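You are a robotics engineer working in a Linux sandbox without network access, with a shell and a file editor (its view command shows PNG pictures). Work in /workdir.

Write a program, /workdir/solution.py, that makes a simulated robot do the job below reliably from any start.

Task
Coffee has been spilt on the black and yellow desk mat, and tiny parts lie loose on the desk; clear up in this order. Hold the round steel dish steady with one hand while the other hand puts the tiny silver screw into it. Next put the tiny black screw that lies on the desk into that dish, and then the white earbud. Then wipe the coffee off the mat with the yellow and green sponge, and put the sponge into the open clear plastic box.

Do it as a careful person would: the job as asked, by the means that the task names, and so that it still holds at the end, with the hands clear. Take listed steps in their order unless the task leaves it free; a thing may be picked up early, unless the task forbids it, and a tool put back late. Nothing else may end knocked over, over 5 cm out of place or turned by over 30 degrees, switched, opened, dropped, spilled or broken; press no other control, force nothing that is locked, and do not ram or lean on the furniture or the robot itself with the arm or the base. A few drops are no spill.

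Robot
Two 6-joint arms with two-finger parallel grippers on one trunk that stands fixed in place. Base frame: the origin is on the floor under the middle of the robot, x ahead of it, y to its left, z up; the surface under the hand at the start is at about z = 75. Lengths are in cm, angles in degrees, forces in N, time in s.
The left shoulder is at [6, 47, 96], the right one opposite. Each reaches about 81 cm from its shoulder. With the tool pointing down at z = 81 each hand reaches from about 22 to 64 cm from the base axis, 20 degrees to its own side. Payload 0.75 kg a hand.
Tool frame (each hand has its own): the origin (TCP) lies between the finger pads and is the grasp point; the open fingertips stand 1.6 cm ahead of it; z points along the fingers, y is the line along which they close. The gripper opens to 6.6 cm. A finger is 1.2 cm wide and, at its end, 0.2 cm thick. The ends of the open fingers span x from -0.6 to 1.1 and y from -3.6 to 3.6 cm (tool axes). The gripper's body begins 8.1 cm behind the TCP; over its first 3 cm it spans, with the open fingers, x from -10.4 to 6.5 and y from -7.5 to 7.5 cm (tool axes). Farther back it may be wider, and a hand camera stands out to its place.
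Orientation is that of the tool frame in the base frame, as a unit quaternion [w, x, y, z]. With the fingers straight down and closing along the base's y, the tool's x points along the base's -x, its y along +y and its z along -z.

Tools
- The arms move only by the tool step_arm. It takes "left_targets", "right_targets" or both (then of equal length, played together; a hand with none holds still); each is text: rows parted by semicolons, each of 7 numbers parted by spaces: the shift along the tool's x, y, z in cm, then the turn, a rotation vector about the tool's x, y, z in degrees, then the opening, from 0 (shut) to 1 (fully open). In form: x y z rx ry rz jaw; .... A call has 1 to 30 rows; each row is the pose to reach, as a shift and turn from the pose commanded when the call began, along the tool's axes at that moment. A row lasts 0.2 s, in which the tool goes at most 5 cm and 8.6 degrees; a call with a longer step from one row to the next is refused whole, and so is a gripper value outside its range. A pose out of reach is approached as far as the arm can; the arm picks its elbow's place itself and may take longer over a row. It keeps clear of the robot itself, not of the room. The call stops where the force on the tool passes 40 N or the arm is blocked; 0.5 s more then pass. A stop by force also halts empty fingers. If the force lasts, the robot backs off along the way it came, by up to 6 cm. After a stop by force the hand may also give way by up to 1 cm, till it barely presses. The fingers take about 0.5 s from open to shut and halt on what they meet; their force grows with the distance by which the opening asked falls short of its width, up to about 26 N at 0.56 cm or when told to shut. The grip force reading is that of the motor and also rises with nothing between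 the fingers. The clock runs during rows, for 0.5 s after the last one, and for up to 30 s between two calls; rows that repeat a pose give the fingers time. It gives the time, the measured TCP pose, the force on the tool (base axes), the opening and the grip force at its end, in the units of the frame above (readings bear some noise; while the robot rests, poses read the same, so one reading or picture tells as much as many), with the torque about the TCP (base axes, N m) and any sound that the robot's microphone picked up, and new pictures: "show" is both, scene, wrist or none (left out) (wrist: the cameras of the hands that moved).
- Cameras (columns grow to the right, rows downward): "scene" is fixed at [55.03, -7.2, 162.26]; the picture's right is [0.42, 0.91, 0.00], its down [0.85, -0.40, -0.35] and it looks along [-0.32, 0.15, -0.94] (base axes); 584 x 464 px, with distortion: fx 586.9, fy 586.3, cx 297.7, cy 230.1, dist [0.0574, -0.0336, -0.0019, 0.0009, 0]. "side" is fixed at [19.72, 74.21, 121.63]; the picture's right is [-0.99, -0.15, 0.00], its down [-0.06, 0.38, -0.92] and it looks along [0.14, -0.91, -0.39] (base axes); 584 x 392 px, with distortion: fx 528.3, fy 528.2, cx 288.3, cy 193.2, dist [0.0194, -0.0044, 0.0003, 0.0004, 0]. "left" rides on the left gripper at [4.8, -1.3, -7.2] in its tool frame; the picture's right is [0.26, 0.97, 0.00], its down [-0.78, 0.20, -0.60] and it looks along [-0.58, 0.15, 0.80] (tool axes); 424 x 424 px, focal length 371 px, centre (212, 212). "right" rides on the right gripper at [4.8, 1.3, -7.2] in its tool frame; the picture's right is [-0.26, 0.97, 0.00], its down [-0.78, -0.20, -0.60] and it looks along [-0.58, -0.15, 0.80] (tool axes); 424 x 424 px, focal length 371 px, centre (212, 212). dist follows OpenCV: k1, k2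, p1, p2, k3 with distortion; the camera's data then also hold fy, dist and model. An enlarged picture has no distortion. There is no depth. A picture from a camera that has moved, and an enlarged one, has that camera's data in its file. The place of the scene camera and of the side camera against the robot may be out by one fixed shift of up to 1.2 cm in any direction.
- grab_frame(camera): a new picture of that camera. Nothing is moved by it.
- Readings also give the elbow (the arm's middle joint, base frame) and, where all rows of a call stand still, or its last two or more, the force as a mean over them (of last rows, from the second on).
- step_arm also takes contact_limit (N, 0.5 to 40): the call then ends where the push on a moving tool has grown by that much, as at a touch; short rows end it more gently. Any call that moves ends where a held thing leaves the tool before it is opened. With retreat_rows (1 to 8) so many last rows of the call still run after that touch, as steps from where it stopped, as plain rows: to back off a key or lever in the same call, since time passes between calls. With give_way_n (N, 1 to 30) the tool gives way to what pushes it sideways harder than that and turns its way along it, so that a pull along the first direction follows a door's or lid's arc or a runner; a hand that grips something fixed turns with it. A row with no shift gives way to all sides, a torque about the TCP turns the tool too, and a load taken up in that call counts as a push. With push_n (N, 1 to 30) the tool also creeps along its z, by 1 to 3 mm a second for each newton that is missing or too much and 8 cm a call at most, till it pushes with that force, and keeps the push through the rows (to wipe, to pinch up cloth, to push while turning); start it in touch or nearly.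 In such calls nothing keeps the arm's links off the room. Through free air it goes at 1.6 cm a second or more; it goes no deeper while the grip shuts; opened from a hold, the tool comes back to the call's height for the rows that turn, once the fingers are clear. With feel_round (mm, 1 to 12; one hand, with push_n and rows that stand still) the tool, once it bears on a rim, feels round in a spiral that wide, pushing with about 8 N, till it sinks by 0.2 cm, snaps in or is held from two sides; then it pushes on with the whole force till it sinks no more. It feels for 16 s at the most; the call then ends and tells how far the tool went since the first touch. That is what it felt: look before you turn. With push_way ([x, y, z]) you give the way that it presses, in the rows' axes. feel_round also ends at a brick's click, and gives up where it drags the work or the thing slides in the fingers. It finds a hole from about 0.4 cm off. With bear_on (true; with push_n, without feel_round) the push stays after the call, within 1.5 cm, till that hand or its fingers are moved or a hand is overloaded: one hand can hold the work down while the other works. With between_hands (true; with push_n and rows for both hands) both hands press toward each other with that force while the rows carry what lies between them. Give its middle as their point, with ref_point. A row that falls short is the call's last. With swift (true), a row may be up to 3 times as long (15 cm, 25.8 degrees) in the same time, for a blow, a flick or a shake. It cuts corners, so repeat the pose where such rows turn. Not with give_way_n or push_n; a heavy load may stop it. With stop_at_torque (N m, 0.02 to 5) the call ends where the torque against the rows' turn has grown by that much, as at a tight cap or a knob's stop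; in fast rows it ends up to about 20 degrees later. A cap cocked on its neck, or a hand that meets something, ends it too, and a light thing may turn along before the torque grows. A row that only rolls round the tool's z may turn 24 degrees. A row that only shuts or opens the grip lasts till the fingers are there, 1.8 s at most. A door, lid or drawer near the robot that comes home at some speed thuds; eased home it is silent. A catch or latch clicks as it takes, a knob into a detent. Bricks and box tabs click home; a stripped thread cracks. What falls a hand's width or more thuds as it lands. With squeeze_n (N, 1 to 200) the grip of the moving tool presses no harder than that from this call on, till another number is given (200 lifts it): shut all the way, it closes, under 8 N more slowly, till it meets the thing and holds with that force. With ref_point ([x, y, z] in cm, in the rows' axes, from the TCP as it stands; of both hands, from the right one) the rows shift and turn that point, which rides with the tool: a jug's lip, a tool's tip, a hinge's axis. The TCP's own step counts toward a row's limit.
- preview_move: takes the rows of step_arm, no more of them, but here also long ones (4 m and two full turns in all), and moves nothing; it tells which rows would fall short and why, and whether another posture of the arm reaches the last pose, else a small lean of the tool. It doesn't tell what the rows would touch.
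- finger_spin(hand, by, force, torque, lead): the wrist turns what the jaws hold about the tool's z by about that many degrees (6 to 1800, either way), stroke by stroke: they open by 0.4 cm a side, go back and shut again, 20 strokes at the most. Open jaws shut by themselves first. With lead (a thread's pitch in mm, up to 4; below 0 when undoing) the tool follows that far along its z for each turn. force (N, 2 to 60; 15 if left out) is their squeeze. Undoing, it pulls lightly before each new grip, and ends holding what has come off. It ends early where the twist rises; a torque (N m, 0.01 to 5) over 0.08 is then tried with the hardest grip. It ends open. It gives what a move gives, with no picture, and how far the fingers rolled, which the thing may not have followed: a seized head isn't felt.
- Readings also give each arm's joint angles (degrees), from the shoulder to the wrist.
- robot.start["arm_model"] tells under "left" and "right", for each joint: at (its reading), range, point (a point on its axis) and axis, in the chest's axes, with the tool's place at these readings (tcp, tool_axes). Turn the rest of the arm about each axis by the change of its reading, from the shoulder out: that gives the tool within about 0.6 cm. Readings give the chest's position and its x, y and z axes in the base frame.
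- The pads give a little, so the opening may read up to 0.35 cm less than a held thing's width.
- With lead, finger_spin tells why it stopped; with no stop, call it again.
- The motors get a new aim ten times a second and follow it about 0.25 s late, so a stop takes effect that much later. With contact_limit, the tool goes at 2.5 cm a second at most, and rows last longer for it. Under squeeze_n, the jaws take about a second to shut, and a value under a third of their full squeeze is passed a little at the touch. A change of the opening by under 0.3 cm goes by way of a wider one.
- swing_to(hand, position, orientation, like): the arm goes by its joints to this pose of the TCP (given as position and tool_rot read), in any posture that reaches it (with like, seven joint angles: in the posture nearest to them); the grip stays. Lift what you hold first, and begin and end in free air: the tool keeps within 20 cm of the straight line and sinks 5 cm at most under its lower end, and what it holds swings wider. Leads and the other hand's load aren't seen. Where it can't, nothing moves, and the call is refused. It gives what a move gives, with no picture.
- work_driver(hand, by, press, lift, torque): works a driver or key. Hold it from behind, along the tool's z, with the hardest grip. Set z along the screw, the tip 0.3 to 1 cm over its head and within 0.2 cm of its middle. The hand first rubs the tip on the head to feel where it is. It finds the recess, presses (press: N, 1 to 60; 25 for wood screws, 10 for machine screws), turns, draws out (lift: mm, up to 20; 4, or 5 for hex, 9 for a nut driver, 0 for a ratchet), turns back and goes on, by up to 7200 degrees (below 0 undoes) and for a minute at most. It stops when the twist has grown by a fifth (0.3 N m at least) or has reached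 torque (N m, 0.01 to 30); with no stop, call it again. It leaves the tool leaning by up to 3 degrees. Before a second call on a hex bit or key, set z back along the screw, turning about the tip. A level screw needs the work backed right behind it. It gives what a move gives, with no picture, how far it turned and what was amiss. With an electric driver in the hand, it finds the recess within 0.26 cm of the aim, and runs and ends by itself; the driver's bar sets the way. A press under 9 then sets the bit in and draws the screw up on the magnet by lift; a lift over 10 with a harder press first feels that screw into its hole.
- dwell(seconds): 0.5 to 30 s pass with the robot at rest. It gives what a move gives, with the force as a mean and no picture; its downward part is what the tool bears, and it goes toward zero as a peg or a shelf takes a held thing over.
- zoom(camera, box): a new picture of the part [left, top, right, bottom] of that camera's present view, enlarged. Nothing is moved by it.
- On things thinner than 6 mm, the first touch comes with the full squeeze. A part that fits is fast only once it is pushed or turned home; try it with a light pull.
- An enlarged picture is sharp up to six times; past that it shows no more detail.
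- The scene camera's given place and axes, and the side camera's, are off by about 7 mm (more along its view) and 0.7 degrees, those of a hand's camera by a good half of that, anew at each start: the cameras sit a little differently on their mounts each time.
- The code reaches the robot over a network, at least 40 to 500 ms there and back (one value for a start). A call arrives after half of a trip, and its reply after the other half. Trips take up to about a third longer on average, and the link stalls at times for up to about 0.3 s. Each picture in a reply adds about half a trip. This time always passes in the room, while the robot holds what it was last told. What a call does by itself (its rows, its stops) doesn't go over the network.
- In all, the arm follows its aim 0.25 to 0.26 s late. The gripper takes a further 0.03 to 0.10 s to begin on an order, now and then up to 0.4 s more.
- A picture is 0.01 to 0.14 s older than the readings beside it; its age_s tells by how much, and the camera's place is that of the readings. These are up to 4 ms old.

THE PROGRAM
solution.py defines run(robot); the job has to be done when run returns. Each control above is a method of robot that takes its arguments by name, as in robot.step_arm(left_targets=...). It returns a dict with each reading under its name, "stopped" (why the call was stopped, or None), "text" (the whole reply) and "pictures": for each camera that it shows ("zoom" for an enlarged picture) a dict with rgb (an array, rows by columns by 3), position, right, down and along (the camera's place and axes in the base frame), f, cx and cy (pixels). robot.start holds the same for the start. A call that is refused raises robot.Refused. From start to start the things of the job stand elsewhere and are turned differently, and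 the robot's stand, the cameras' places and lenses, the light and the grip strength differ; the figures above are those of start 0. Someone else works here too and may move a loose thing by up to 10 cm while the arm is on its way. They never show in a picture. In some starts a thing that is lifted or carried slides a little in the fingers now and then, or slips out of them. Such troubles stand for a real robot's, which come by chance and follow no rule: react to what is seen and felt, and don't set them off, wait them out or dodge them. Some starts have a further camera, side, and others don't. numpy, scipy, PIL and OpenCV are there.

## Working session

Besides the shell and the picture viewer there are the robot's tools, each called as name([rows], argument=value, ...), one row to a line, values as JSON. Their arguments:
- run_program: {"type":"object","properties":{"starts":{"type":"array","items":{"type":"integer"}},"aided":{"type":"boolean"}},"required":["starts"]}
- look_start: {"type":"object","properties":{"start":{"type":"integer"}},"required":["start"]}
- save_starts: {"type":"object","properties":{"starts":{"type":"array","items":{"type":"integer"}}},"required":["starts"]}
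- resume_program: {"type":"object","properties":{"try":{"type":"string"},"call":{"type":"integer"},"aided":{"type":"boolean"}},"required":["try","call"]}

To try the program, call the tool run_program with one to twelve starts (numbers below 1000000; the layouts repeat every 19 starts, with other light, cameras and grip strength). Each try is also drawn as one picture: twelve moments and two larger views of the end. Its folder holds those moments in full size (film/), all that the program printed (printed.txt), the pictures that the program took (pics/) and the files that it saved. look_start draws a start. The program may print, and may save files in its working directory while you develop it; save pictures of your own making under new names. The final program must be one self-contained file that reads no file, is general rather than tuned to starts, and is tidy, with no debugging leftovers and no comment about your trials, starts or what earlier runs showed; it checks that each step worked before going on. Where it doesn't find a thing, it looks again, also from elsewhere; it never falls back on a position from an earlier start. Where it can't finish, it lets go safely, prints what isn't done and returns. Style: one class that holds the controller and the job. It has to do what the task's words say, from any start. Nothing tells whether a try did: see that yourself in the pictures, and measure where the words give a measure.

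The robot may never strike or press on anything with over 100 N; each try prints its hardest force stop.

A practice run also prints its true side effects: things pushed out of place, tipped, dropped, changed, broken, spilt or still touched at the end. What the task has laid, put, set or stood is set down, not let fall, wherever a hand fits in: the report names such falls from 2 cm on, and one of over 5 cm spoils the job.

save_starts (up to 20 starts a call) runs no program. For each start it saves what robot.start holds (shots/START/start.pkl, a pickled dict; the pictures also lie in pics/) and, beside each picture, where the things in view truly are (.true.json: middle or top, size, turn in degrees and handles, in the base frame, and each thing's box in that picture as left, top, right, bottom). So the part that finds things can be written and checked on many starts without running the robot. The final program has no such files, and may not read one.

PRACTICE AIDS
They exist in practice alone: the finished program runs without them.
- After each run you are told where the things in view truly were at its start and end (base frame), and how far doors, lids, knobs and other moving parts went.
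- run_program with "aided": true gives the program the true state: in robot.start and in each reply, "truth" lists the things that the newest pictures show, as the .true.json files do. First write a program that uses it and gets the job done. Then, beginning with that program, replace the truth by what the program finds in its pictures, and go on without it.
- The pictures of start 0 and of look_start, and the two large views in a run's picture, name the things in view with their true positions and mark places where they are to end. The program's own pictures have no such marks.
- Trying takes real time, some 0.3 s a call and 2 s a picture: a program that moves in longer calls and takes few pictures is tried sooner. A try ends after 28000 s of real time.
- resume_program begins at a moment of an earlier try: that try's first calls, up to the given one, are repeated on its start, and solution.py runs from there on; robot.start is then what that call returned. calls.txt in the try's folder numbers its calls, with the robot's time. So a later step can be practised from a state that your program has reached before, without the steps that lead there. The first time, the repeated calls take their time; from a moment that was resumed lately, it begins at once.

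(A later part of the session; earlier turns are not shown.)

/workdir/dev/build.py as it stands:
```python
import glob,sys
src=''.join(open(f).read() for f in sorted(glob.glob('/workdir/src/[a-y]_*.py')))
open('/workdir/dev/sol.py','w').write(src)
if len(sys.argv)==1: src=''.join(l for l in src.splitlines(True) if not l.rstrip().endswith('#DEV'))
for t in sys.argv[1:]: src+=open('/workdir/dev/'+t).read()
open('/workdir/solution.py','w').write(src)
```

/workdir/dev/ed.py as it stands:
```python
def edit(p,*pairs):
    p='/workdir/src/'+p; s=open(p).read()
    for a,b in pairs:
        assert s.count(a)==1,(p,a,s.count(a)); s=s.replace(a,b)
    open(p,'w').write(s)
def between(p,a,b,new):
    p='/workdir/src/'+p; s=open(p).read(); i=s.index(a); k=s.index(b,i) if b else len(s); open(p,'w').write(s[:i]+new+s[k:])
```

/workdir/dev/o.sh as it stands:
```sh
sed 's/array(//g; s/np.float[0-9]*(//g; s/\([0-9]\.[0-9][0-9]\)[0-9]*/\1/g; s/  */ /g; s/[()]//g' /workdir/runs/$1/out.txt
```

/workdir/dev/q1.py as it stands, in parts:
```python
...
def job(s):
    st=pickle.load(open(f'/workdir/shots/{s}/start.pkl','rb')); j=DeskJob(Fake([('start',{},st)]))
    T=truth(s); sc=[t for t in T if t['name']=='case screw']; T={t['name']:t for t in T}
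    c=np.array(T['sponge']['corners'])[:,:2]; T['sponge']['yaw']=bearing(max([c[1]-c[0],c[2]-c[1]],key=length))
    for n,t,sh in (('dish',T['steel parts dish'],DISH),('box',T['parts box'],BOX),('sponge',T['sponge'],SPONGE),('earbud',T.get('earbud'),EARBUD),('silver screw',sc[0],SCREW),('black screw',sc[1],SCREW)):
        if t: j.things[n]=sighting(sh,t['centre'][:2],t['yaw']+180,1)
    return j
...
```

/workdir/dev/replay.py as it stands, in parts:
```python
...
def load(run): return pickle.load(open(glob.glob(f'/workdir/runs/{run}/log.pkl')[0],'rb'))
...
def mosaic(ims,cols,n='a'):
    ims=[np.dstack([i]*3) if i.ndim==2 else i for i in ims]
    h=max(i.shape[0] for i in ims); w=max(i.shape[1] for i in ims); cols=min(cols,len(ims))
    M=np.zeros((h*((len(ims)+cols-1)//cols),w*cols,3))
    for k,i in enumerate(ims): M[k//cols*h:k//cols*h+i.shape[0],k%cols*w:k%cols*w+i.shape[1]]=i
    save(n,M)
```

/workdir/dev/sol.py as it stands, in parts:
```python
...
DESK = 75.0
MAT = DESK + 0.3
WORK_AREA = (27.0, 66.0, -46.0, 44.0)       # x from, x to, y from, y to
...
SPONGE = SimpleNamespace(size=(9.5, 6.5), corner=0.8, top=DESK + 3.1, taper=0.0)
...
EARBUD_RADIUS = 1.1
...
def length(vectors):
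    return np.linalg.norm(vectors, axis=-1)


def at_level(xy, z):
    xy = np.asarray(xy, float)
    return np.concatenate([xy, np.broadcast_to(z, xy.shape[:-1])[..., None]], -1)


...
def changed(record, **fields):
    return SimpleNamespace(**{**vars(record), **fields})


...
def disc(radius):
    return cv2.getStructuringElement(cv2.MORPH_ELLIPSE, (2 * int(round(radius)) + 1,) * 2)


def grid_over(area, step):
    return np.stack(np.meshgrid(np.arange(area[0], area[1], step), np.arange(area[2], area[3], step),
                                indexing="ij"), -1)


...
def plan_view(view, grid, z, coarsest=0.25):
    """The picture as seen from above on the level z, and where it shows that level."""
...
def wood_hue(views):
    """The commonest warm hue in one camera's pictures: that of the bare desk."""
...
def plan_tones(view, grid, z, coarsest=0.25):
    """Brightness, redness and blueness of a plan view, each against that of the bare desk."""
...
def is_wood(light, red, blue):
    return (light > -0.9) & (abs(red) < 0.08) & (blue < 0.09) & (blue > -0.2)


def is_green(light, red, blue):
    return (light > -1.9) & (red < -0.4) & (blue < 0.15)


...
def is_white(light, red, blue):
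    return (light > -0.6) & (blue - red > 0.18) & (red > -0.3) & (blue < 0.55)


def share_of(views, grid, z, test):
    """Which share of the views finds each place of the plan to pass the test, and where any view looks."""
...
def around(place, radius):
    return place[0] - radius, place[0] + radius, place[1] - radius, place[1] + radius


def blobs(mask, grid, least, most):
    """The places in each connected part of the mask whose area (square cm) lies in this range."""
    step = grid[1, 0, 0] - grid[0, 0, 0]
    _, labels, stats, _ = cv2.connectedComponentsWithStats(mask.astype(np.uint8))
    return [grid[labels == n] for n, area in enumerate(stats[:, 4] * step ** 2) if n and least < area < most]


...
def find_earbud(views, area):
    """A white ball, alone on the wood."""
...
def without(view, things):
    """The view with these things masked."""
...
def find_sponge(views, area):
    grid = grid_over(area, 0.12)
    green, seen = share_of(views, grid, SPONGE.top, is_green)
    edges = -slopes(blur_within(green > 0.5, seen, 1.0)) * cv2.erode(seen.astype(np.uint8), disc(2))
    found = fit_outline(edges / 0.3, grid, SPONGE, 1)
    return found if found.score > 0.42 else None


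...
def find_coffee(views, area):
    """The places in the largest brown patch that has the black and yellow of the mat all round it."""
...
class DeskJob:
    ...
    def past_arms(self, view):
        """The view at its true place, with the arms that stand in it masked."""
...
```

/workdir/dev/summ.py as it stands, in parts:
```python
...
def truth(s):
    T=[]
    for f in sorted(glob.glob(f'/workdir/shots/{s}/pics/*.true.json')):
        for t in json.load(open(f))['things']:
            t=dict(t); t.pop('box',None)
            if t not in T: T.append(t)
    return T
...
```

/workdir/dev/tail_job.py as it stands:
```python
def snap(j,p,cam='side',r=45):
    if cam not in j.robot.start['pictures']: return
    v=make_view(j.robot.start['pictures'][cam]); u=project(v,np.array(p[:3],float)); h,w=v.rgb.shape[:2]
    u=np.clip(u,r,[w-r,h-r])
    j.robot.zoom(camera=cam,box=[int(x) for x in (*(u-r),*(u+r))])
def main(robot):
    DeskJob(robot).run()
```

```bash
cd /workdir/dev; sh o.sh 020_start0; for s in 7 10 17; do echo == $s; sh o.sh 020_start$s | grep -v carry; done
```

```text
[57] chart {'dish': [35.66, -4.87], 1, 0.77, 'box': [49.68, 11.34], 91, 0.67, 'sponge': [37.63, 14.43], 8, 0.8, 'earbud': [48.18, -5.85], 0, 2.9, 'black screw': [45.79, 0.54], 152, 5.9, 'silver screw': [32.09, 5.29], 171, 4.51} [37.49, 26.9 ], 1019
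[58] follow dish [-0.01, 0.01], -1, 0.79
[58] clutter 0.0
[58] plan silver screw left [31.64 5.32 75.22 -8. 8. -8.8 ] 2.0 [ 35.66 -4.87 77.25 -14. 28. -38.8 ] [ 35.66 -11.78 78.06 0. -20. 0. ] 2.8
[62] follow dish [-0.03, -0.02], 1, 0.68
[65] dish [ 0.06 0.04 0.07 -0.05 -0.16 0.05] 0.38 8.0
[68] seen [ 0.13, -0.02], -3, 0.62, -0.04
[70] touch [-0.14 0.01 0.05 -0.07 0.14 -0.04]
[73] gripped [ 0.17 -0.36 -0.04 -0.38 0.85 0.06] 0.49 26.1
[74] carry [30.97 6.14 80.85 -8.12 8.79 -8.94] 0.49 26.2 None
[75] carry [ 34.64 -2.85 80.67 -14.18 27.87 -38.59] 0.49 25.9 None
[76] carry [ 35.21 -4.14 78.49 -13.72 28.11 -39.01] 0.49 26.9 None
[77] carry [ 35.69 -4.87 77.24 -13.97 28.17 -38.89] 0.49 25.9 None
[85] follow dish [-0.38, 0.06], 2, 0.80
[85] clutter 2.54
[86] follow dish [-0.4 , 0.06], 1, 0.80
[86] clutter 2.53
[86] plan black screw right [ 45.37 0.85 75.29 -4. -16. 2.28] 1.3 [37.5 -6.71 76.75 0. 0. 32.28] None 6.9
[86] watch [ 25.38 5.07 93.54 -12.86 15.32 -50. ]
[90] seen [0., 0.], -2, 1.07, -1.27
[92] touch [ 0.09 0.17 0.04 -0.36 -0.4 0.34]
[95] gripped [ 0.18 0.18 -0.04 -0.4 -0.39 -0. ] 0.5 25.6
[96] carry [ 44.98 -0.86 80.64 -4.43 -16.27 2.17] 0.5 26.1 None
[97] carry [37.52 -6.69 81.1 -0.19 -0.21 32.26] 0.5 25.8 None
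[99] follow dish [-0.36, 0.09], -1, 0.73
[100] carry [37.55 -6.67 78.2 -0.2 -0.21 32.47] 0.5 25.6 None
[101] carry [37.54 -6.68 76.73 -0.13 -0.06 32.5 ] 0.5 25.9 None
[106] follow dish [-0.4 , 0.06], 1, 0.80
[106] clutter 5.49
[107] follow dish [-0.39, 0.06], 0, 0.80
[107] clutter 5.49
[107] plan earbud right [48.23 -5.8 75.45 -4. -4. 40. ] 4.4 [33.82 -6.71 76.75 0. 0. 40. ] None 0.5
[107] watch [ 29.4 7.99 93.54 -6.84 18.79 -70. ]
[111] seen None
[111] Setback: the earbud is not seen where it was
[168] chart {'dish': [35.27, -4.84], 1, 0.79, 'box': [49.69, 11.37], 91, 0.66, 'sponge': [37.63, 14.45], 8, 0.78, 'earbud': [48.24, -5.94], 0, 3.38} [37.49, 26.87], 1014
[169] follow dish [-0.01, 0.04], 1, 0.80
[169] clutter 5.50
[169] plan earbud right [48.29 -5.89 75.45 -4. -4. 40. ] 4.4 [33.44 -6.67 76.75 0. 0. 40. ] None 0.5
[169] watch [ 29.01 8.02 93.54 -6.84 18.79 -70. ]
[173] seen None
[176] gripped [ 0.15 0.36 0.22 -0.53 -0.65 -0.55] 2.24 10.4
[177] carry [48.02 -5.93 80.66 -4.38 -4.71 39.32] 2.24 10.1 None
[178] carry [33.64 -6.33 81.21 -0.99 -0.66 39.5 ] 2.24 10.6 None
[180] follow dish [0.05, 0.05], 2, 0.65
[181] carry [33.47 -6.68 78.21 -0.02 -0.02 40.1 ] 2.24 10.4 None
[182] carry [33.41 -6.67 76.96 -0.13 -0.06 39.99] 2.24 10.3 None
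[187] follow dish [-0. , 0.04], 1, 0.79
[187] clutter 12.6
[187] watch [ 37.14 -1.04 101.06 -3.47 -19.7 80. ]
[191] seen [-0.07, 0.01], 0, 0.75, 0.0
[191] room 0.90 1.09
[197] carry [38.89 13.67 76.97 -0.05 -0.1 8.16] 4.47 5.0 stopped in row 4 left hand: the held thing left the tool; the commanded pose is now the measured one
[198] carry [39. 13.58 78.55 -0.12 0.33 8.56] 4.12 6.5 None
[199] carry [38.84 23.66 78.99 -0.36 0.38 -0.05] 4.12 6.1 None
[200] carry [38.57 23.87 77.3 0.14 -0.02 0.01] 4.12 6.1 None
[201] carry [38.64 23.78 76.3 -0.07 -0. -0.02] 4.14 6.6 None
[202] carry [38.82 29.4 76.55 -0.42 0.58 -0.1 ] 4.13 6.6 None
[203] carry [38.78 23.91 76.33 -0.42 -0.14 0.1 ] 4.14 6.8 None
[204] carry [38.81 29.41 76.56 -0.3 0.71 -0.1 ] 4.13 6.4 None
[205] carry [38.73 23.9 76.31 -0.3 -0.13 0.09] 4.14 6.6 None
[206] carry [38.67 23.81 85.43 -0.38 -0.39 0.01] 4.12 5.8 None
[207] carry [ 49.63 10.22 84.69 0.68 -0.24 -88.99] 4.12 6.0 None
[209] cover [0.0, 1.0]
[209] coffee False
[211] follow box [-0.08, 0. ], -1, 0.50
[212] carry [ 49.75 10.14 82.25 -0.37 19.81 -89.51] 4.12 6.1 None
[213] carry [ 49.64 10.12 80.95 -0.45 20.12 -89.33] 4.12 5.8 None
[214] let go [-0.09 -0.07 0.05 -0.06 0.21 -0.29] 6.59
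[218] boxed [ 0. , -0.63], -2, 0.73
[220] The desk is cleared.
== 7
[57] chart {'dish': [44.17, -9.66], 1, 0.75, 'box': [50.37, 10.74], 89, 0.59, 'sponge': [35.58, 14.12], 152, 0.44, 'earbud': [ 35.21, -25.66], 0, 3.23, 'black screw': [35.16, 5.26], 259, 3.97, 'silver screw': [38.9 , 7.44], 135, 4.17} [38.37, 26.41], 965
[58] follow dish [-0.05, 0.08], 0, 0.81
[58] clutter 1.51
[58] plan silver screw left [ 38.53 7.79 75.09 4. 0. -44.75] 2.0 [ 44.17 -9.66 77.41 -14. 28. -14.75] [ 47.62 -15.65 78.06 10. -17.32 30. ] 2.6
[62] follow dish [0.08, 0.06], 0, 0.50
[65] dish [ 0.01 0.13 0.05 0.13 -0.06 0.44] 0.28 7.6
[68] seen [0.07, 0.02], -3, 0.54, -0.06
[70] touch [ 0.06 -0.12 -0.05 0.14 -0.24 0.17]
[73] gripped [ 0.22 -0.1 -0.09 -0.25 0.32 0.51] 0.51 32.8
[85] follow dish [0.22, 0.22], 0, 0.82
[85] clutter 4.47
[86] follow dish [0.22, 0.22], 0, 0.82
[86] clutter 4.5
[86] plan black screw right [35.08 4.79 75.11 -4. -4. 79.13] 2.0 [44.17 -7.06 76.75 0. 0. 49.13] None 0.8
[86] watch [ 44.33 15.73 105.01 3.47 19.7 -100. ]
[90] seen [-0.05, -0.03], 5, 0.84, -1.47
[92] touch [ 0.1 0.04 -0.04 -0.11 -0.08 0.01]
[95] gripped [ 0.04 0.29 -0.09 -0.19 -0.72 0. ] 0.51 33.0
[99] follow dish [0.34, 0.11], 0, 0.76
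[106] follow dish [0.22, 0.22], 0, 0.82
[106] clutter 7.83
[107] follow dish [0.22, 0.22], 0, 0.82
[107] clutter 7.75
[107] plan earbud right [ 35.21 -25.66 75.45 0. 0. 40. ] 4.4 [ 42.33 -11.5 76.75 0. 0. 40. ] None 0.4
[107] watch [ 34.6 1.67 93.86 -10. 17.32 -60. ]
[111] seen [0.14, 0.07], 0, 0.67, 0.0
[114] gripped [-0.13 0.13 0.01 0.14 0.11 0.19] 2.58 10.1
[118] follow dish [0.37, 0.14], 1, 0.80
[125] follow dish [0.22, 0.22], 0, 0.82
[125] clutter 13.98
[125] watch [ 38.02 -1.53 100.88 -3.47 -19.7 80. ]
[129] seen [-0.04, 0.06], -2, 0.81, 0.0
[129] room 0.91 1.08
[151] cover [0.69, 1.0]
[151] coffee False
[153] follow box [-0.25, 0. ], 3, 0.48
[156] let go [-0.03 -0.01 -0.11 0.5 0.32 -0.04] 6.6
[160] boxed [ 0.07, -0.49], -1, 0.66
[162] The desk is cleared.
== 10
[58] chart {'dish': [40.82, -4.09], 1, 0.75, 'box': [49.83, 10.86], 89, 0.7, 'sponge': [36.11, 13.01], 101, 0.7, 'earbud': [ 43.17, -19.12], 0, 3.02, 'black screw': [42.89, 8.62], -8, 4.96, 'silver screw': [35.08, 6.91], 148, 1.31} [37.87, 26.39], 1016
[59] follow dish [0.02, 0.01], 1, 0.79
[59] clutter 0.0
[59] plan silver screw left [ 34.66 7.24 75.16 0. -12. -77.25] 2.0 [ 40.82 -4.09 77.4 -14. 28. -17.25] [ 44.28 -10.08 78.06 10. -17.32 30. ] 15.2
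[63] follow dish [ 0.05, -0.01], 1, 0.71
[66] dish [-0.22 0.07 -0.06 0.33 0.1 0.83] 0.31 8.7
[69] seen [ 0.03, -0.12], -4, 0.36, -0.02
[71] touch [ 0.07 -0.11 0.05 -0.21 0.21 0.09]
[74] gripped [-0.2 -0.24 0.03 -0.09 0.22 -0.31] 0.52 28.2
[86] follow dish [0.39, 0.23], -1, 0.79
[86] clutter 1.60
[87] follow dish [0.39, 0.23], -1, 0.79
[87] clutter 1.60
[87] plan black screw left [ 43.47 8.55 75.18 -16. 0. -8. ] 2.0 [ 38.98 -2.26 76.91 0. 7. -38. ] None 2.4
[87] watch [ 33.66 -15.93 99.72 -3.42 -9.4 70. ]
[91] seen [0.09, 0.04], 362, 1.08, -1.20
[93] touch [-0.05 -0.17 0.12 -0.31 0.26 -0.04]
[96] gripped [ 0.15 -0.46 0.09 -0.48 0.96 -0.05] 0.47 27.8
[100] follow dish [0.41, 0.3 ], -1, 0.63
[108] follow dish [0.39, 0.23], -1, 0.79
[108] clutter 4.04
[109] follow dish [0.38, 0.22], -1, 0.79
[109] clutter 4.03
[109] plan earbud right [ 43.17 -19.12 75.45 0. 0. 40. ] 4.4 [38.98 -5.93 76.75 0. 0. 40. ] None 0.4
[109] watch [ 41.26 9.34 93.17 3.47 19.7 -100. ]
[113] seen None
[113] Setback: the earbud is not seen where it was
[171] chart {'dish': [41.22, -3.84], 2, 0.76, 'box': [49.84, 10.9 ], 90, 0.69, 'sponge': [36.09, 13.03], 100, 0.69, 'earbud': [ 43.2 , -19.09], 0, 2.9} [37.88, 26.39], 1014
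[172] follow dish [-0.02, -0.04], -1, 0.79
[172] clutter 3.78
[172] plan earbud right [ 43.2 -19.09 75.45 0. 0. 40. ] 4.4 [39.38 -5.68 76.75 0. 0. 40. ] None 0.4
[172] watch [ 41.65 9.59 93.17 3.47 19.7 -100. ]
[176] seen [0.09, 0.18], 0, 0.53, 0.0
[179] gripped [ 0.15 0.01 -0. -0.58 -0.19 -0.51] 2.24 10.7
[183] follow dish [-0.02, -0.14], -3, 0.64
[190] follow dish [-0.01, -0.03], -1, 0.78
[190] clutter 8.87
[190] watch [ 33.76 0.34 100.72 -6.84 -18.79 70. ]
[194] seen [-0.03, 0.1 ], 0, 0.74, 0.0
[194] room 0.98 1.01
[211] cover [0.77, 1.0]
[211] coffee False
[213] follow box [-0.06, -0.1 ], -1, 0.62
[216] let go [ 0.01 0.04 0.07 -0.04 0.15 -0.11] 6.6
[220] boxed [ 0.13, -0.89], 0, 0.85
[222] The desk is cleared.
== 17
[59] chart {'dish': [46.07, -9.05], 3, 0.76, 'box': [55. , 6.03], 90, 0.61, 'sponge': [43.27, 8.11], 178, 0.76, 'earbud': [ 49.52, -35.26], 0, 2.06, 'black screw': [43.96, 1.91], 260, 4.24, 'silver screw': [36.32, -9.82], -36, 3.8} [42.98, 21.49], 962
[60] follow dish [-0.01, 0.03], -2, 0.80
[60] clutter 0.0
[60] plan silver screw left [ 36.84 -10.19 75.36 -24. 16. -21. ] 2.0 [ 46.07 -9.05 77.22 -28. 21. -21. ] [ 46.07 -15.96 78.06 0. -20. 0. ] 7.2
[64] follow dish [-0.03, 0.02], -2, 0.77
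[67] dish [ 0.25 0.55 0.49 -0.45 -0.22 0.84] 0.36 7.4
[71] seen [ 0.09, -0.13], 360, 0.54, -0.26
[73] touch [-0.08 -0.13 0.04 -0.01 0.37 -0.01]
[76] gripped [ 0.11 -0.09 -0.01 -0.25 0.29 -0.01] 0.47 32.8
[88] follow dish [0.79, 0.5 ], -2, 0.80
[88] clutter 1.35
[89] follow dish [0.01, 0. ], 1, 0.80
[89] clutter 1.31
[89] plan black screw right [ 43.9 1.48 75.21 -4. -12. 95.14] 2.0 [ 48.7 -10.38 76.75 0. 0. 65.14] None 2.3
[89] watch [ 32.12 3.66 107.43 -6.43 7.66 -50. ]
[93] seen [0.03, 0.13], -2, 0.98, -1.01
[95] touch [ 0.09 0.11 0.05 -0.4 -0.38 0.3 ]
[98] gripped [ 0.08 0.2 0.03 -0.32 -0.6 0.05] 0.5 33.5
[102] follow dish [ 0.08, -0.13], 0, 0.58
[109] follow dish [0.01, 0.01], 1, 0.80
[109] clutter 3.84
[110] follow dish [0.01, 0.01], 1, 0.80
[110] clutter 3.85
[110] plan earbud right [ 49.52 -35.26 75.45 0. 0. 40. ] 4.4 [ 45.03 -10.38 76.75 0. 0. 40. ] None 0.4
[110] watch [ 32.58 0.32 96.32 -15.32 12.86 -40. ]
[114] seen [-0.04, 0.34], 0, 0.64, 0.0
[117] gripped [ 0.16 0.03 0.07 -0.52 0.13 0.36] 2.23 9.9
[121] follow dish [ 0.03, -0.02], 1, 0.58
[128] follow dish [0., 0.], 1, 0.79
[128] clutter 9.64
[128] watch [ 42.04 -6.84 101.37 -3.47 -19.7 80. ]
[132] seen [-0.1 , -0.01], 0, 0.78, 0.0
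[132] room -0.81 1.09
[151] cover [0.0, 1.0]
[151] coffee False
[153] follow box [-0.02, -0.32], 0, 0.46
[156] let go [ 0.26 -0.1 0.57 -4.95 4.02 -0.01] 6.59
[160] boxed [ 0.22, -0.54], 0, 0.53
[162] The desk is cleared.
```

```bash
cd /workdir/dev; cat pics.py replay.py cache2.py; python3 pics.py 020_start0 '111 173' 2 424; cp ../view/a.png ../view/b.png; python3 pics.py 020_start10 '113 176' 2 424; python3 -c "
import cv2,numpy as np
cv2.imwrite('../view/a.png',np.hstack([cv2.imread('../view/b.png'),cv2.imread('../view/a.png')]))"
```

```text
from replay import *
L=load(sys.argv[1]); ims=[]
sel=eval('['+sys.argv[2]+']'); S=int(sys.argv[4]) if len(sys.argv)>4 else 400
for i in sel:
    if i>=len(L): continue
    for n,p in (L[i][2].get('pictures') or {}).items():
        im=np.array(p['rgb']); im=cv2.resize(im,None,fx=S/max(im.shape),fy=S/max(im.shape),interpolation=cv2.INTER_AREA)
        cv2.putText(im,str(i),(3,16),0,.55,(255,0,0),2); ims.append(im)
mosaic(ims,int(sys.argv[3]) if len(sys.argv)>3 else 3); print(len(ims))
import pickle,glob,numpy as np,cv2,sys
np.set_printoptions(precision=2,suppress=True,linewidth=190)
def load(run): return pickle.load(open(glob.glob(f'/workdir/runs/{run}/log.pkl')[0],'rb'))
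class End(BaseException): pass
class Fake:
    class Refused(Exception): pass
    def __init__(s,L,stop=10**9): s.L=L; s.start=L[0][2]; s.i=0; s.stop=stop
    def __getattr__(s,n):
        def f(**k):
            s.i+=1
            if s.i>=min(len(s.L),s.stop+1) or s.L[s.i][0]!=n: raise End(s.i,n)
            r=s.L[s.i][2]
            if 'refused' in r: raise s.Refused(r['refused'])
            return r
        return f
def module(run):
    import types
    m=types.ModuleType('m'); exec(open(glob.glob(f'/workdir/runs/{run}/solution.py')[0]).read(),m.__dict__); return m
def save(n,im): cv2.imwrite('/workdir/view/'+n+'.png',np.clip(im[...,::-1] if im.ndim==3 else im,0,255).astype(np.uint8))
def mosaic(ims,cols,n='a'):
    ims=[np.dstack([i]*3) if i.ndim==2 else i for i in ims]
    h=max(i.shape[0] for i in ims); w=max(i.shape[1] for i in ims); cols=min(cols,len(ims))
    M=np.zeros((h*((len(ims)+cols-1)//cols),w*cols,3))
    for k,i in enumerate(ims): M[k//cols*h:k//cols*h+i.shape[0],k%cols*w:k%cols*w+i.shape[1]]=i
    save(n,M)
from replay import *
import copy
for run in sys.argv[1:]:
    L=load(run); m=module(run); views=[]; J=[]
    hv=m.DeskJob.hand_view; sv=m.DeskJob.scene_view
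    def note(s,v):
        v.call=s.robot.i; T={}
        for i in range(v.call+1):
            t=L[i][2].get('truth') or []; sc=[x for x in t if x['name']=='case screw']
            for x in t: T[x['name']]=x
            if len(sc)==2: T['silver screw'],T['black screw']=sc
        v.truth=T; v.things=copy.deepcopy(s.things); v.stowed=dict(s.stowed); v.fn=[f.f_code.co_name for f in (sys._getframe(k) for k in (2,3,4))]; views.append(v); J.append(s); return v
    m.DeskJob.hand_view=lambda s,*k:note(s,hv(s,*k)); m.DeskJob.scene_view=lambda s,*k:note(s,sv(s,*k)); m.print=lambda *a:0
    try: m.main(Fake(L,int(__import__('os').environ.get('N',470))))
    except End as e: print('end',e)
    j=J[0]; out=[j.placed(v) for v in views]
    pickle.dump(out,open(f'/workdir/cache/{run}.pkl','wb')); print(run,len(out))Traceback (most recent call last):
  File "/workdir/dev/pics.py", line 3, in <module>
    sel=eval('['+sys.argv[2]+']'); S=int(sys.argv[4]) if len(sys.argv)>4 else 400
  File "<string>", line 1
    [111 173]
     ^^^^^^^
SyntaxError: invalid syntax. Perhaps you forgot a comma?
Traceback (most recent call last):
  File "/workdir/dev/pics.py", line 3, in <module>
    sel=eval('['+sys.argv[2]+']'); S=int(sys.argv[4]) if len(sys.argv)>4 else 400
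  File "<string>", line 1
    [113 176]
     ^^^^^^^
SyntaxError: invalid syntax. Perhaps you forgot a comma?
```

```bash
cd /workdir/dev; sed -i 's/ v.stowed=dict(s.stowed);//' cache2.py; cat > pics.py <<'E'
from replay import *
# pics.py cols size RUN:calls RUN:calls ...
ims=[]; S=int(sys.argv[2])
for a in sys.argv[3:]:
    run,c=a.split(':'); L=load(run)
    for i in eval('['+c+']'):
        if i>=len(L): continue
        for n,p in (L[i][2].get('pictures') or {}).items():
            im=np.array(p['rgb']); im=cv2.resize(im,None,fx=S/max(im.shape),fy=S/max(im.shape),interpolation=cv2.INTER_AREA)
            cv2.putText(im,str(i),(3,16),0,.55,(255,0,0),2); ims.append(im)
mosaic(ims,int(sys.argv[1])); print(len(ims))
E
python3 pics.py 4 380 020_start0:111,173 020_start10:113,176; (python3 cache2.py 020_start0 020_start7 & python3 cache2.py 020_start10 020_start17; wait)
```

```text
4
020_start0 67
020_start7 44
020_start10 69
020_start17 46
```

View /workdir/view/a.png

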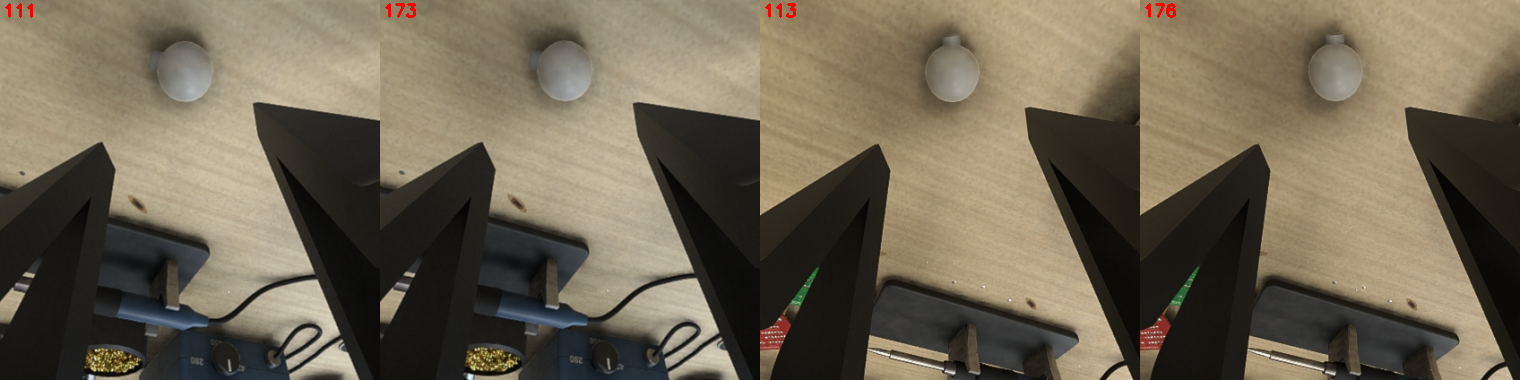

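```bash
cd /workdir/dev; cat > d4.py <<'E'
from replay import *
from sol import *
ims=[]
for run in sys.argv[1:]:
  for f in sorted(glob.glob(f'../cache/{run}.pkl')):
    V=pickle.load(open(f,'rb'))
    for v in V:
        if 'pick_up' in v.fn and v.camera!='scene' and 'earbud' in v.things and 'black screw' not in v.things:
            e=v.things['earbud']; grid=grid_over(around(e.place,5),0.1)
            light,red,blue,seen=plan_tones(v,grid,DESK+EARBUD_RADIUS)
            d=length(grid-e.place); m=d<0.9
            white = cv2.morphologyEx((seen & is_white(light, red, blue)).astype(np.uint8), cv2.MORPH_OPEN, disc(4))
            o=''
            for blob in blobs(white, grid, 2.0, 8.0):
                ray = at_level(blob.mean(0), DESK + EARBUD_RADIUS) - v.place
                steepness = -ray[2] / length(ray)
                short, long = 2 * np.sqrt(np.linalg.eigvalsh(np.cov(blob.T)))
                ring = abs(length(grid - blob.mean(0)) - long - 0.6) < 0.3
                o+=' | %.2f %.2f seen %.2f wood %.2f'%(short,long*steepness,seen[ring].mean(),is_wood(light, red, blue)[ring].mean())
            print(f[9:-4],v.call,np.percentile(light[m],[5,50,95]),np.percentile((blue-red)[m],[5,50,95]),np.percentile(red[m],[5,50,95]),o)
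            im=plan_view(v,grid,DESK+1.1)[0]*seen[...,None]
            ims.append(cv2.resize(np.vstack([im,np.dstack([white,is_wood(light,red,blue),seen])*200.]),None,fx=2,fy=2))
mosaic(ims,8)
E
python3 d4.py '020*' '012*'
```

```text
020_start0 111 [-0.3  -0.11  0.08] [0.16 0.23 0.28] [-0.1  -0.08 -0.05]  | 0.85 0.90 seen 1.00 wood 0.87
020_start0 173 [-0.36 -0.12  0.07] [0.15 0.22 0.28] [-0.1  -0.08 -0.04]  | 0.84 0.89 seen 1.00 wood 0.88
020_start10 113 [-0.28 -0.07  0.07] [0.15 0.23 0.27] [-0.09 -0.08 -0.04]  | 0.84 0.90 seen 1.00 wood 0.92
020_start10 176 [-0.22 -0.05  0.09] [0.16 0.23 0.27] [-0.09 -0.08 -0.05]  | 0.86 0.90 seen 1.00 wood 0.93
020_start17 114 [-0.23  0.04  0.18] [0.14 0.24 0.28] [-0.1  -0.08 -0.04]  | 0.91 0.95 seen 1.00 wood 0.94
020_start7 111 [-0.14 -0.03  0.09] [0.18 0.24 0.27] [-0.09 -0.08 -0.06]  | 0.94 0.98 seen 1.00 wood 0.97
012_start1 127 [-0.26 -0.09  0.07] [0.18 0.23 0.26] [-0.09 -0.08 -0.05]  | 0.91 1.01 seen 1.00 wood 0.97
012_start1 131 [-0.42  0.03  0.13] [0.17 0.24 0.26] [-0.09 -0.08 -0.05]  | 0.91 1.01 seen 0.59 wood 0.65
012_start10 358 [-0.19  0.09  0.25] [0.16 0.25 0.28] [-0.09 -0.08 -0.05]  | 0.89 1.00 seen 1.00 wood 1.00
012_start10 362 [-1.32 -0.54 -0.24] [0.07 0.13 0.22] [-0.08 -0.04 -0.02] 
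012_start15 120 [-0.32 -0.07  0.09] [0.17 0.23 0.26] [-0.09 -0.07 -0.05]  | 0.91 0.91 seen 1.00 wood 0.95
012_start15 124 [-0.37 -0.03  0.15] [0.17 0.24 0.27] [-0.09 -0.07 -0.04]  | 0.87 0.87 seen 0.54 wood 0.59
012_start17 126 [-0.23  0.03  0.19] [0.13 0.24 0.28] [-0.1  -0.08 -0.04]  | 0.90 0.95 seen 1.00 wood 0.93
012_start17 130 [-0.75  0.08  0.23] [0.14 0.22 0.27] [-0.09 -0.07 -0.04]  | 0.83 0.81 seen 0.55 wood 0.55
012_start18 123 [-0.27 -0.18 -0.09] [-0.05 -0.03 -0.01] [-0.01  0.01  0.03] 
012_start18 137 [-0.28 -0.14  0.03] [0.16 0.24 0.26] [-0.09 -0.08 -0.05]  | 0.90 0.92 seen 1.00 wood 0.98
012_start18 141 [-0.37 -0.05  0.07] [0.17 0.23 0.27] [-0.09 -0.07 -0.05]  | 0.88 0.92 seen 0.56 wood 0.62
012_start2 121 [-0.22 -0.1  -0.02] [0.17 0.23 0.26] [-0.09 -0.08 -0.06]  | 0.86 0.94 seen 1.00 wood 0.97
012_start2 125 [-0.63 -0.01  0.08] [0.18 0.23 0.26] [-0.09 -0.08 -0.06]  | 0.85 0.95 seen 0.59 wood 0.66
012_start4 121 [-0.18  0.07  0.22] [0.15 0.23 0.28] [-0.09 -0.08 -0.04]  | 0.83 0.92 seen 1.00 wood 0.94
012_start4 125 [-0.58 -0.07  0.19] [0.11 0.2  0.29] [-0.1  -0.06 -0.02] 
012_start7 119 [-0.14 -0.03  0.08] [0.19 0.24 0.27] [-0.09 -0.08 -0.06]  | 0.93 0.97 seen 1.00 wood 0.96
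012_start7 123 [-0.29  0.02  0.14] [0.19 0.24 0.26] [-0.09 -0.08 -0.06]  | 0.93 1.03 seen 0.59 wood 0.71
```

```bash
cd /workdir/dev; cat > d5.py <<'E'
from replay import *
import sol
from sol import *
import re
src=open('sol.py').read()
for f in sorted(glob.glob('../cache/0[12]*.pkl')):
    V=pickle.load(open(f,'rb'))
    if not hasattr(V[0],'fn'): continue
    S=[]
    for v in V:
        if 'tour' in v.fn or 'scene_tiles' in v.fn: S.append(v)
        else: break
    th=V[len(S)].things; e=th['earbud']
    S=[without(v,[th[n] for n in ('dish','box','sponge') if n in th]) for v in S]
    H=[v for v in V if 'pick_up' in v.fn and v.camera!='scene' and 'earbud' in v.things and 'black screw' not in v.things][:1]
    o=f[9:-4]
    for t in (0.18,0.13,0.1):
        sol.is_white=lambda light,red,blue:(light > -0.6) & (blue - red > t) & (red > -0.3) & (blue < 0.55)
        keep=[]; mg=merged
        sol.merged=lambda x:(keep.append(mg(x)),keep[-1])[1]
        find_earbud(S,WORK_AREA); k=keep[-1]
        o+=' | '+' '.join('%.2f(%.2f)'%(x.score,length(x.place-e.place)) for x in k[:2])
        if H: x=find_earbud(H,around(e.place,5)); o+=' H '+('%.2f(%.2f)'%(x.score,length(x.place-k[0].place)) if x else 'None')
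    print(o)
E
python3 d5.py
```

```text
011_start0 | 2.51(0.00) 0.33(0.55) H None | 6.17(0.08) H None | 6.42(0.07) H None
012_start1 | 3.82(0.00) H 0.69(0.21) | 4.27(0.03) H 0.87(0.11) | 3.99(0.05) H 0.87(0.10)
012_start10 | 3.05(0.00) H None | 3.93(0.06) H None | 3.80(0.11) H None
012_start15 | 2.88(0.00) H 0.60(0.19) | 4.30(0.07) H 0.91(0.14) | 4.41(0.10) H 0.90(0.11)
012_start17 | 2.02(0.00) H 0.62(0.37) | 2.60(0.10) H 0.84(0.18) | 2.03(0.19) H 0.83(0.13)
012_start18 | 3.96(0.00) H None | 3.20(0.03) H None | 2.97(0.04) H None
012_start2 | 3.48(0.00) H 0.56(0.19) | 4.20(0.04) H 0.87(0.10) | 4.10(0.05) H 0.86(0.09)
012_start4 | 1.72(0.00) H 0.52(0.23) | 2.64(0.05) H 0.80(0.10) | 2.81(0.09) H 0.89(0.08)
012_start7 | 3.29(0.00) H 0.66(0.15) | 3.60(0.08) H 0.90(0.13) | 3.49(0.08) H 0.83(0.14)
020_start0 | 2.90(0.00) 0.32(0.58) H None | 5.83(0.03) H 0.88(0.04) | 6.41(0.05) H 0.82(0.04)
020_start10 | 3.02(0.00) H None | 3.88(0.07) H 0.83(0.09) | 3.78(0.12) H 0.84(0.06)
020_start17 | 2.06(0.00) H 0.64(0.34) | 2.67(0.10) H 0.87(0.18) | 2.05(0.19) H 0.84(0.11)
020_start7 | 3.23(0.00) H 0.68(0.16) | 3.58(0.09) H 0.91(0.15) | 3.53(0.08) H 0.84(0.14)
```

```bash
cd /workdir/dev; python3 - <<'E'
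from ed import *
edit('d_find.py',('(blue - red > 0.18)','(blue - red > 0.13)'))
E
python3 build.py tail_log.py tail_job.py
cat > dv.py <<'E'
from replay import *
import sol
from sol import *
def surveys(pat):
  for f in sorted(glob.glob(f'../cache/{pat}.pkl')):
    V=pickle.load(open(f,'rb'))
    if not hasattr(V[0],'fn'): continue
    S=[]
    for v in V:
        if 'tour' in v.fn or 'scene_tiles' in v.fn: S.append(v)
        else: break
    yield f[9:-4],S,V[len(S):]
E
cat > d6.py <<'E'
from dv import *
ims=[]
for n,S,R in surveys(sys.argv[1]):
    e=R[0].things['sponge']; grid=grid_over(around(e.place,9),0.12)
    print(n,e.score,find_sponge(S,around(e.place,12)).score)
    for v in S:
        l,r,b,seen=plan_tones(v,grid,SPONGE.top); m=(length(grid-e.place)<2.5)&seen
        if m.sum()<50: continue
        print(v.camera,v.call,np.percentile(l[m],[10,50,90]),np.percentile(r[m],[10,50,90]),np.percentile(b[m],[10,50,90]),is_green(l,r,b)[m].mean().round(2))
        ims.append(np.vstack([plan_view(v,grid,SPONGE.top)[0]*seen[...,None],np.dstack([is_green(l,r,b)&seen]*3)*255]))
    ims.append(share_of(S,grid,SPONGE.top,is_green)[0]*255)
mosaic(ims,8)
E
python3 d6.py 020_start7
```

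```text
020_start7 0.44108666719377965 0.42514799512687856
left 8 [-0.71 -0.66 -0.61] [-0.66 -0.62 -0.57] [-0.2  -0.16 -0.14] 1.0
left 11 [-0.66 -0.6  -0.54] [-0.61 -0.57 -0.52] [-0.16 -0.13 -0.1 ] 0.95
left 14 [-0.66 -0.6  -0.55] [-0.7  -0.65 -0.6 ] [-0.22 -0.18 -0.15] 1.0
left 20 [-0.62 -0.57 -0.52] [-0.64 -0.61 -0.58] [-0.18 -0.15 -0.13] 1.0
left 26 [-0.6  -0.54 -0.47] [-0.7  -0.65 -0.6 ] [-0.22 -0.19 -0.15] 1.0
right 36 [-0.38 -0.34 -0.3 ] [-0.37 -0.35 -0.33] [0.02 0.03 0.05] 0.0
right 45 [-0.61 -0.56 -0.52] [-0.62 -0.58 -0.54] [-0.16 -0.13 -0.1 ] 1.0
scene 54 [0.4  0.42 0.45] [-0.35 -0.34 -0.32] [0.02 0.04 0.05] 0.0
scene 55 [-0.32 -0.3  -0.27] [-0.35 -0.34 -0.32] [0.03 0.04 0.05] 0.0
scene 56 [0.09 0.12 0.15] [-0.35 -0.33 -0.32] [0.03 0.04 0.05] 0.0
scene 57 [-0.36 -0.34 -0.31] [-0.35 -0.33 -0.32] [0.03 0.04 0.05] 0.0
```

```bash
cd /workdir/dev; ls ../shots | tr '\n' ' '; cat summ.py | head -20
```

```text
0 1 10 11 12 13 14 15 16 17 18 19 2 3 4 5 6 7 8 9 import json,glob,pickle,sys
import numpy as np
def truth(s):
    T=[]
    for f in sorted(glob.glob(f'/workdir/shots/{s}/pics/*.true.json')):
        for t in json.load(open(f))['things']:
            t=dict(t); t.pop('box',None)
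            if t not in T: T.append(t)
    return T
if __name__=='__main__':
  for s in range(20):
    st=pickle.load(open(f'/workdir/shots/{s}/start.pkl','rb'))
    print('==',s,list(st['pictures']),st['left_position'],st['right_position'],st['pictures']['scene']['position'],st['pictures']['scene']['f'], st['chest position'])
    for t in truth(s):
        if t['name'] in('steel parts dish','case screw','earbud','sponge','parts box','opened home computer','iron stand'):
            print('  ',t['name'],t['centre'],t.get('size'),t.get('yaw'),t.get('tilt'),t.get('foot_top_z'),t.get('corners',''))
    print('   others',sorted(set(t['name'] for t in truth(s))))
```

save_starts(starts=[100,101,102,103,104,105,106,107,108,109,110,111,112,113,114,115,116,117,118,119])

```text
shots/100: start.pkl, pics/000_scene.true.json, pics/000_right.true.json, pics/000_left.true.json, pics/000_side.true.json
shots/101: start.pkl, pics/000_scene.true.json, pics/000_right.true.json, pics/000_left.true.json, pics/000_side.true.json
shots/102: start.pkl, pics/000_scene.true.json, pics/000_right.true.json, pics/000_left.true.json, pics/000_side.true.json
shots/103: start.pkl, pics/000_scene.true.json, pics/000_right.true.json, pics/000_left.true.json, pics/000_side.true.json
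shots/104: start.pkl, pics/000_scene.true.json, pics/000_right.true.json, pics/000_left.true.json, pics/000_side.true.json
shots/105: start.pkl, pics/000_scene.true.json, pics/000_right.true.json, pics/000_left.true.json, pics/000_side.true.json
shots/106: start.pkl, pics/000_scene.true.json, pics/000_right.true.json, pics/000_left.true.json, pics/000_side.true.json
shots/107: start.pkl, pics/000_scene.true.json, pics/000_right.true.json, pics/000_left.true.json, pics/000_side.true.json
shots/108: start.pkl, pics/000_scene.true.json, pics/000_right.true.json, pics/000_left.true.json, pics/000_side.true.json
shots/109: start.pkl, pics/000_scene.true.json, pics/000_right.true.json, pics/000_left.true.json, pics/000_side.true.json
shots/110: start.pkl, pics/000_scene.true.json, pics/000_right.true.json, pics/000_left.true.json, pics/000_side.true.json
shots/111: start.pkl, pics/000_scene.true.json, pics/000_right.true.json, pics/000_left.true.json, pics/000_side.true.json
shots/112: start.pkl, pics/000_scene.true.json, pics/000_right.true.json, pics/000_left.true.json, pics/000_side.true.json
shots/113: start.pkl, pics/000_scene.true.json, pics/000_right.true.json, pics/000_left.true.json, pics/000_side.true.json
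shots/114: start.pkl, pics/000_scene.true.json, pics/000_right.true.json, pics/000_left.true.json, pics/000_side.true.json
shots/115: start.pkl, pics/000_scene.true.json, pics/000_right.true.json, pics/000_left.true.json, pics/000_side.true.json
shots/116: start.pkl, pics/000_scene.true.json, pics/000_right.true.json, pics/000_left.true.json, pics/000_side.true.json
shots/117: start.pkl, pics/000_scene.true.json, pics/000_right.true.json, pics/000_left.true.json, pics/000_side.true.json
shots/118: start.pkl, pics/000_scene.true.json, pics/000_right.true.json, pics/000_left.true.json, pics/000_side.true.json
shots/119: start.pkl, pics/000_scene.true.json, pics/000_right.true.json, pics/000_left.true.json, pics/000_side.true.json
```

```bash
cd /workdir/dev; cat > d7.py <<'E'
from q1 import *
ims=[]
for s in [*range(20),*range(100,120)]:
    try: j=job(s)
    except Exception as e: print(s,'no truth',e); continue
    v=changed(j.scene,camera='scene'); j.wood={'scene':wood_hue([v])}; v=j.past_arms(v)
    e=j.things['sponge']; grid=grid_over(around(e.place,9),0.12)
    l,r,b,seen=plan_tones(v,grid,SPONGE.top); m=(length(grid-e.place)<2.)&seen
    T=[t for t in truth(s) if t['name']=='opened home computer']
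    c=np.array(T[0]['centre'][:2] if T else [45.3,51])-[45.3,51]+[38.2,26.3]
    g=grid_over(around(c,7),0.12); L,R,B,S=plan_tones(v,g,MAT); cf=find_coffee([v],around(c,9))
    mm=(length(g-(c if cf is None else cf.mean(0)))<1.5)&S
    print(s,'sp',np.median([l[m],r[m],b[m]],1) if m.any() else None,'coffee',np.percentile(R[mm],[5,30,70]) if mm.any() else None,cf is not None and len(cf))
    ims.append(plan_view(j.scene,grid_over((27,58,-15,36),0.27),DESK,9)[0])
mosaic(ims,8)
E
python3 d7.py
```

```text
0 sp [-0.64 -0.65 -0.18] coffee [0.37 0.46 0.59] 1001
1 sp [-0.63 -0.67 -0.2 ] coffee [-0.08  0.4   0.56] 657
2 sp [-0.62 -0.64 -0.19] coffee [0.34 0.43 0.57] 1034
3 sp [-0.55 -0.65 -0.2 ] coffee [0.31 0.36 0.52] 912
4 sp [-0.67 -0.66 -0.2 ] coffee [0.38 0.47 0.58] 989
5 sp None coffee [0.34 0.41 0.56] 1005
6 sp [-0.56 -0.64 -0.18] coffee [0.36 0.44 0.57] 974
7 sp None coffee None False
8 sp [-0.61 -0.66 -0.19] coffee [0.   0.39 0.57] False
9 sp [-0.61 -0.64 -0.19] coffee [0.07 0.29 0.54] False
10 sp [-0.64 -0.65 -0.19] coffee [0.36 0.46 0.59] 991
11 sp [-0.62 -0.62 -0.17] coffee [-0.1  -0.01  0.36] False
12 sp [-0.6  -0.66 -0.2 ] coffee [0.37 0.45 0.59] 1017
13 sp [-0.61 -0.66 -0.2 ] coffee [0.34 0.42 0.56] 1032
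14 sp [-0.62 -0.65 -0.19] coffee [0.33 0.42 0.59] 1030
15 sp [-0.58 -0.64 -0.19] coffee [0.36 0.46 0.59] 1004
16 sp [-0.61 -0.63 -0.18] coffee None False
17 sp [-0.6  -0.64 -0.17] coffee [0.34 0.43 0.58] False
18 sp [-0.49 -0.63 -0.18] coffee [0.05 0.35 0.49] 794
19 sp [-0.58 -0.65 -0.18] coffee [0.36 0.46 0.59] 1007
100 sp [-0.62 -0.64 -0.18] coffee [0.38 0.49 0.6 ] 941
101 sp [-0.52 -0.65 -0.19] coffee [0.38 0.45 0.57] 1013
102 sp [-0.65 -0.64 -0.19] coffee [0.01 0.11 0.57] False
103 sp [-0.54 -0.63 -0.17] coffee [-0.    0.36  0.54] 477
104 sp [-0.61 -0.65 -0.21] coffee [0.33 0.41 0.55] 1025
105 sp [-0.65 -0.7  -0.2 ] coffee [0.31 0.4  0.55] 981
106 sp [-0.62 -0.65 -0.2 ] coffee [0.35 0.43 0.57] 968
107 sp [-0.52 -0.64 -0.2 ] coffee [0.4  0.48 0.61] 1000
108 sp [-0.52 -0.63 -0.18] coffee [0.38 0.49 0.59] 1012
109 sp [-0.66 -0.61 -0.18] coffee [0.38 0.48 0.64] 1075
110 sp [-0.63 -0.65 -0.19] coffee [0.07 0.45 0.59] False
111 sp [-0.6  -0.65 -0.16] coffee [0.38 0.47 0.62] 1017
112 sp [-0.61 -0.64 -0.19] coffee [0.37 0.46 0.58] 1022
113 sp None coffee [0.29 0.41 0.56] False
114 sp [-0.67 -0.66 -0.19] coffee None False
115 sp [-0.6  -0.64 -0.2 ] coffee [0.4  0.51 0.61] 1036
116 sp [-0.57 -0.65 -0.19] coffee [0.37 0.46 0.57] False
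117 sp [-0.48 -0.65 -0.19] coffee [0.3  0.41 0.57] 987
118 sp [-0.59 -0.59 -0.13] coffee [0.35 0.44 0.6 ] 1008
119 sp [-0.57 -0.66 -0.19] coffee None False
```

View /workdir/view/a.png

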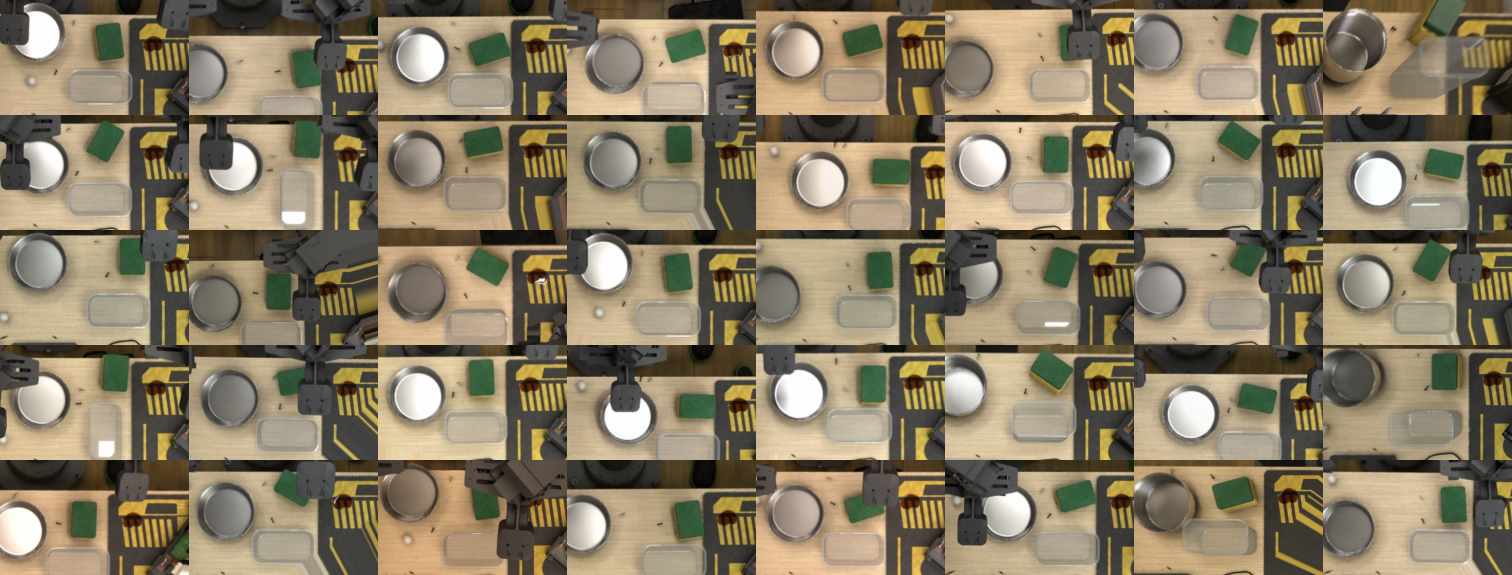

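save_starts(starts=[120,121,122,123,124,125,126,127,128,129,130,131,132,133,134,135,136,137,138,139])

```text
shots/120: start.pkl, pics/000_scene.true.json, pics/000_right.true.json, pics/000_left.true.json, pics/000_side.true.json
shots/121: start.pkl, pics/000_scene.true.json, pics/000_right.true.json, pics/000_left.true.json, pics/000_side.true.json
shots/122: start.pkl, pics/000_scene.true.json, pics/000_right.true.json, pics/000_left.true.json, pics/000_side.true.json
shots/123: start.pkl, pics/000_scene.true.json, pics/000_right.true.json, pics/000_left.true.json, pics/000_side.true.json
shots/124: start.pkl, pics/000_scene.true.json, pics/000_right.true.json, pics/000_left.true.json, pics/000_side.true.json
shots/125: start.pkl, pics/000_scene.true.json, pics/000_right.true.json, pics/000_left.true.json, pics/000_side.true.json
shots/126: start.pkl, pics/000_scene.true.json, pics/000_right.true.json, pics/000_left.true.json, pics/000_side.true.json
shots/127: start.pkl, pics/000_scene.true.json, pics/000_right.true.json, pics/000_left.true.json, pics/000_side.true.json
shots/128: start.pkl, pics/000_scene.true.json, pics/000_right.true.json, pics/000_left.true.json, pics/000_side.true.json
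shots/129: start.pkl, pics/000_scene.true.json, pics/000_right.true.json, pics/000_left.true.json, pics/000_side.true.json
shots/130: start.pkl, pics/000_scene.true.json, pics/000_right.true.json, pics/000_left.true.json, pics/000_side.true.json
shots/131: start.pkl, pics/000_scene.true.json, pics/000_right.true.json, pics/000_left.true.json, pics/000_side.true.json
shots/132: start.pkl, pics/000_scene.true.json, pics/000_right.true.json, pics/000_left.true.json, pics/000_side.true.json
shots/133: start.pkl, pics/000_scene.true.json, pics/000_right.true.json, pics/000_left.true.json, pics/000_side.true.json
shots/134: start.pkl, pics/000_scene.true.json, pics/000_right.true.json, pics/000_left.true.json, pics/000_side.true.json
shots/135: start.pkl, pics/000_scene.true.json, pics/000_right.true.json, pics/000_left.true.json, pics/000_side.true.json
shots/136: start.pkl, pics/000_scene.true.json, pics/000_right.true.json, pics/000_left.true.json, pics/000_side.true.json
shots/137: start.pkl, pics/000_scene.true.json, pics/000_right.true.json, pics/000_left.true.json, pics/000_side.true.json
shots/138: start.pkl, pics/000_scene.true.json, pics/000_right.true.json, pics/000_left.true.json, pics/000_side.true.json
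shots/139: start.pkl, pics/000_scene.true.json, pics/000_right.true.json, pics/000_left.true.json, pics/000_side.true.json
```

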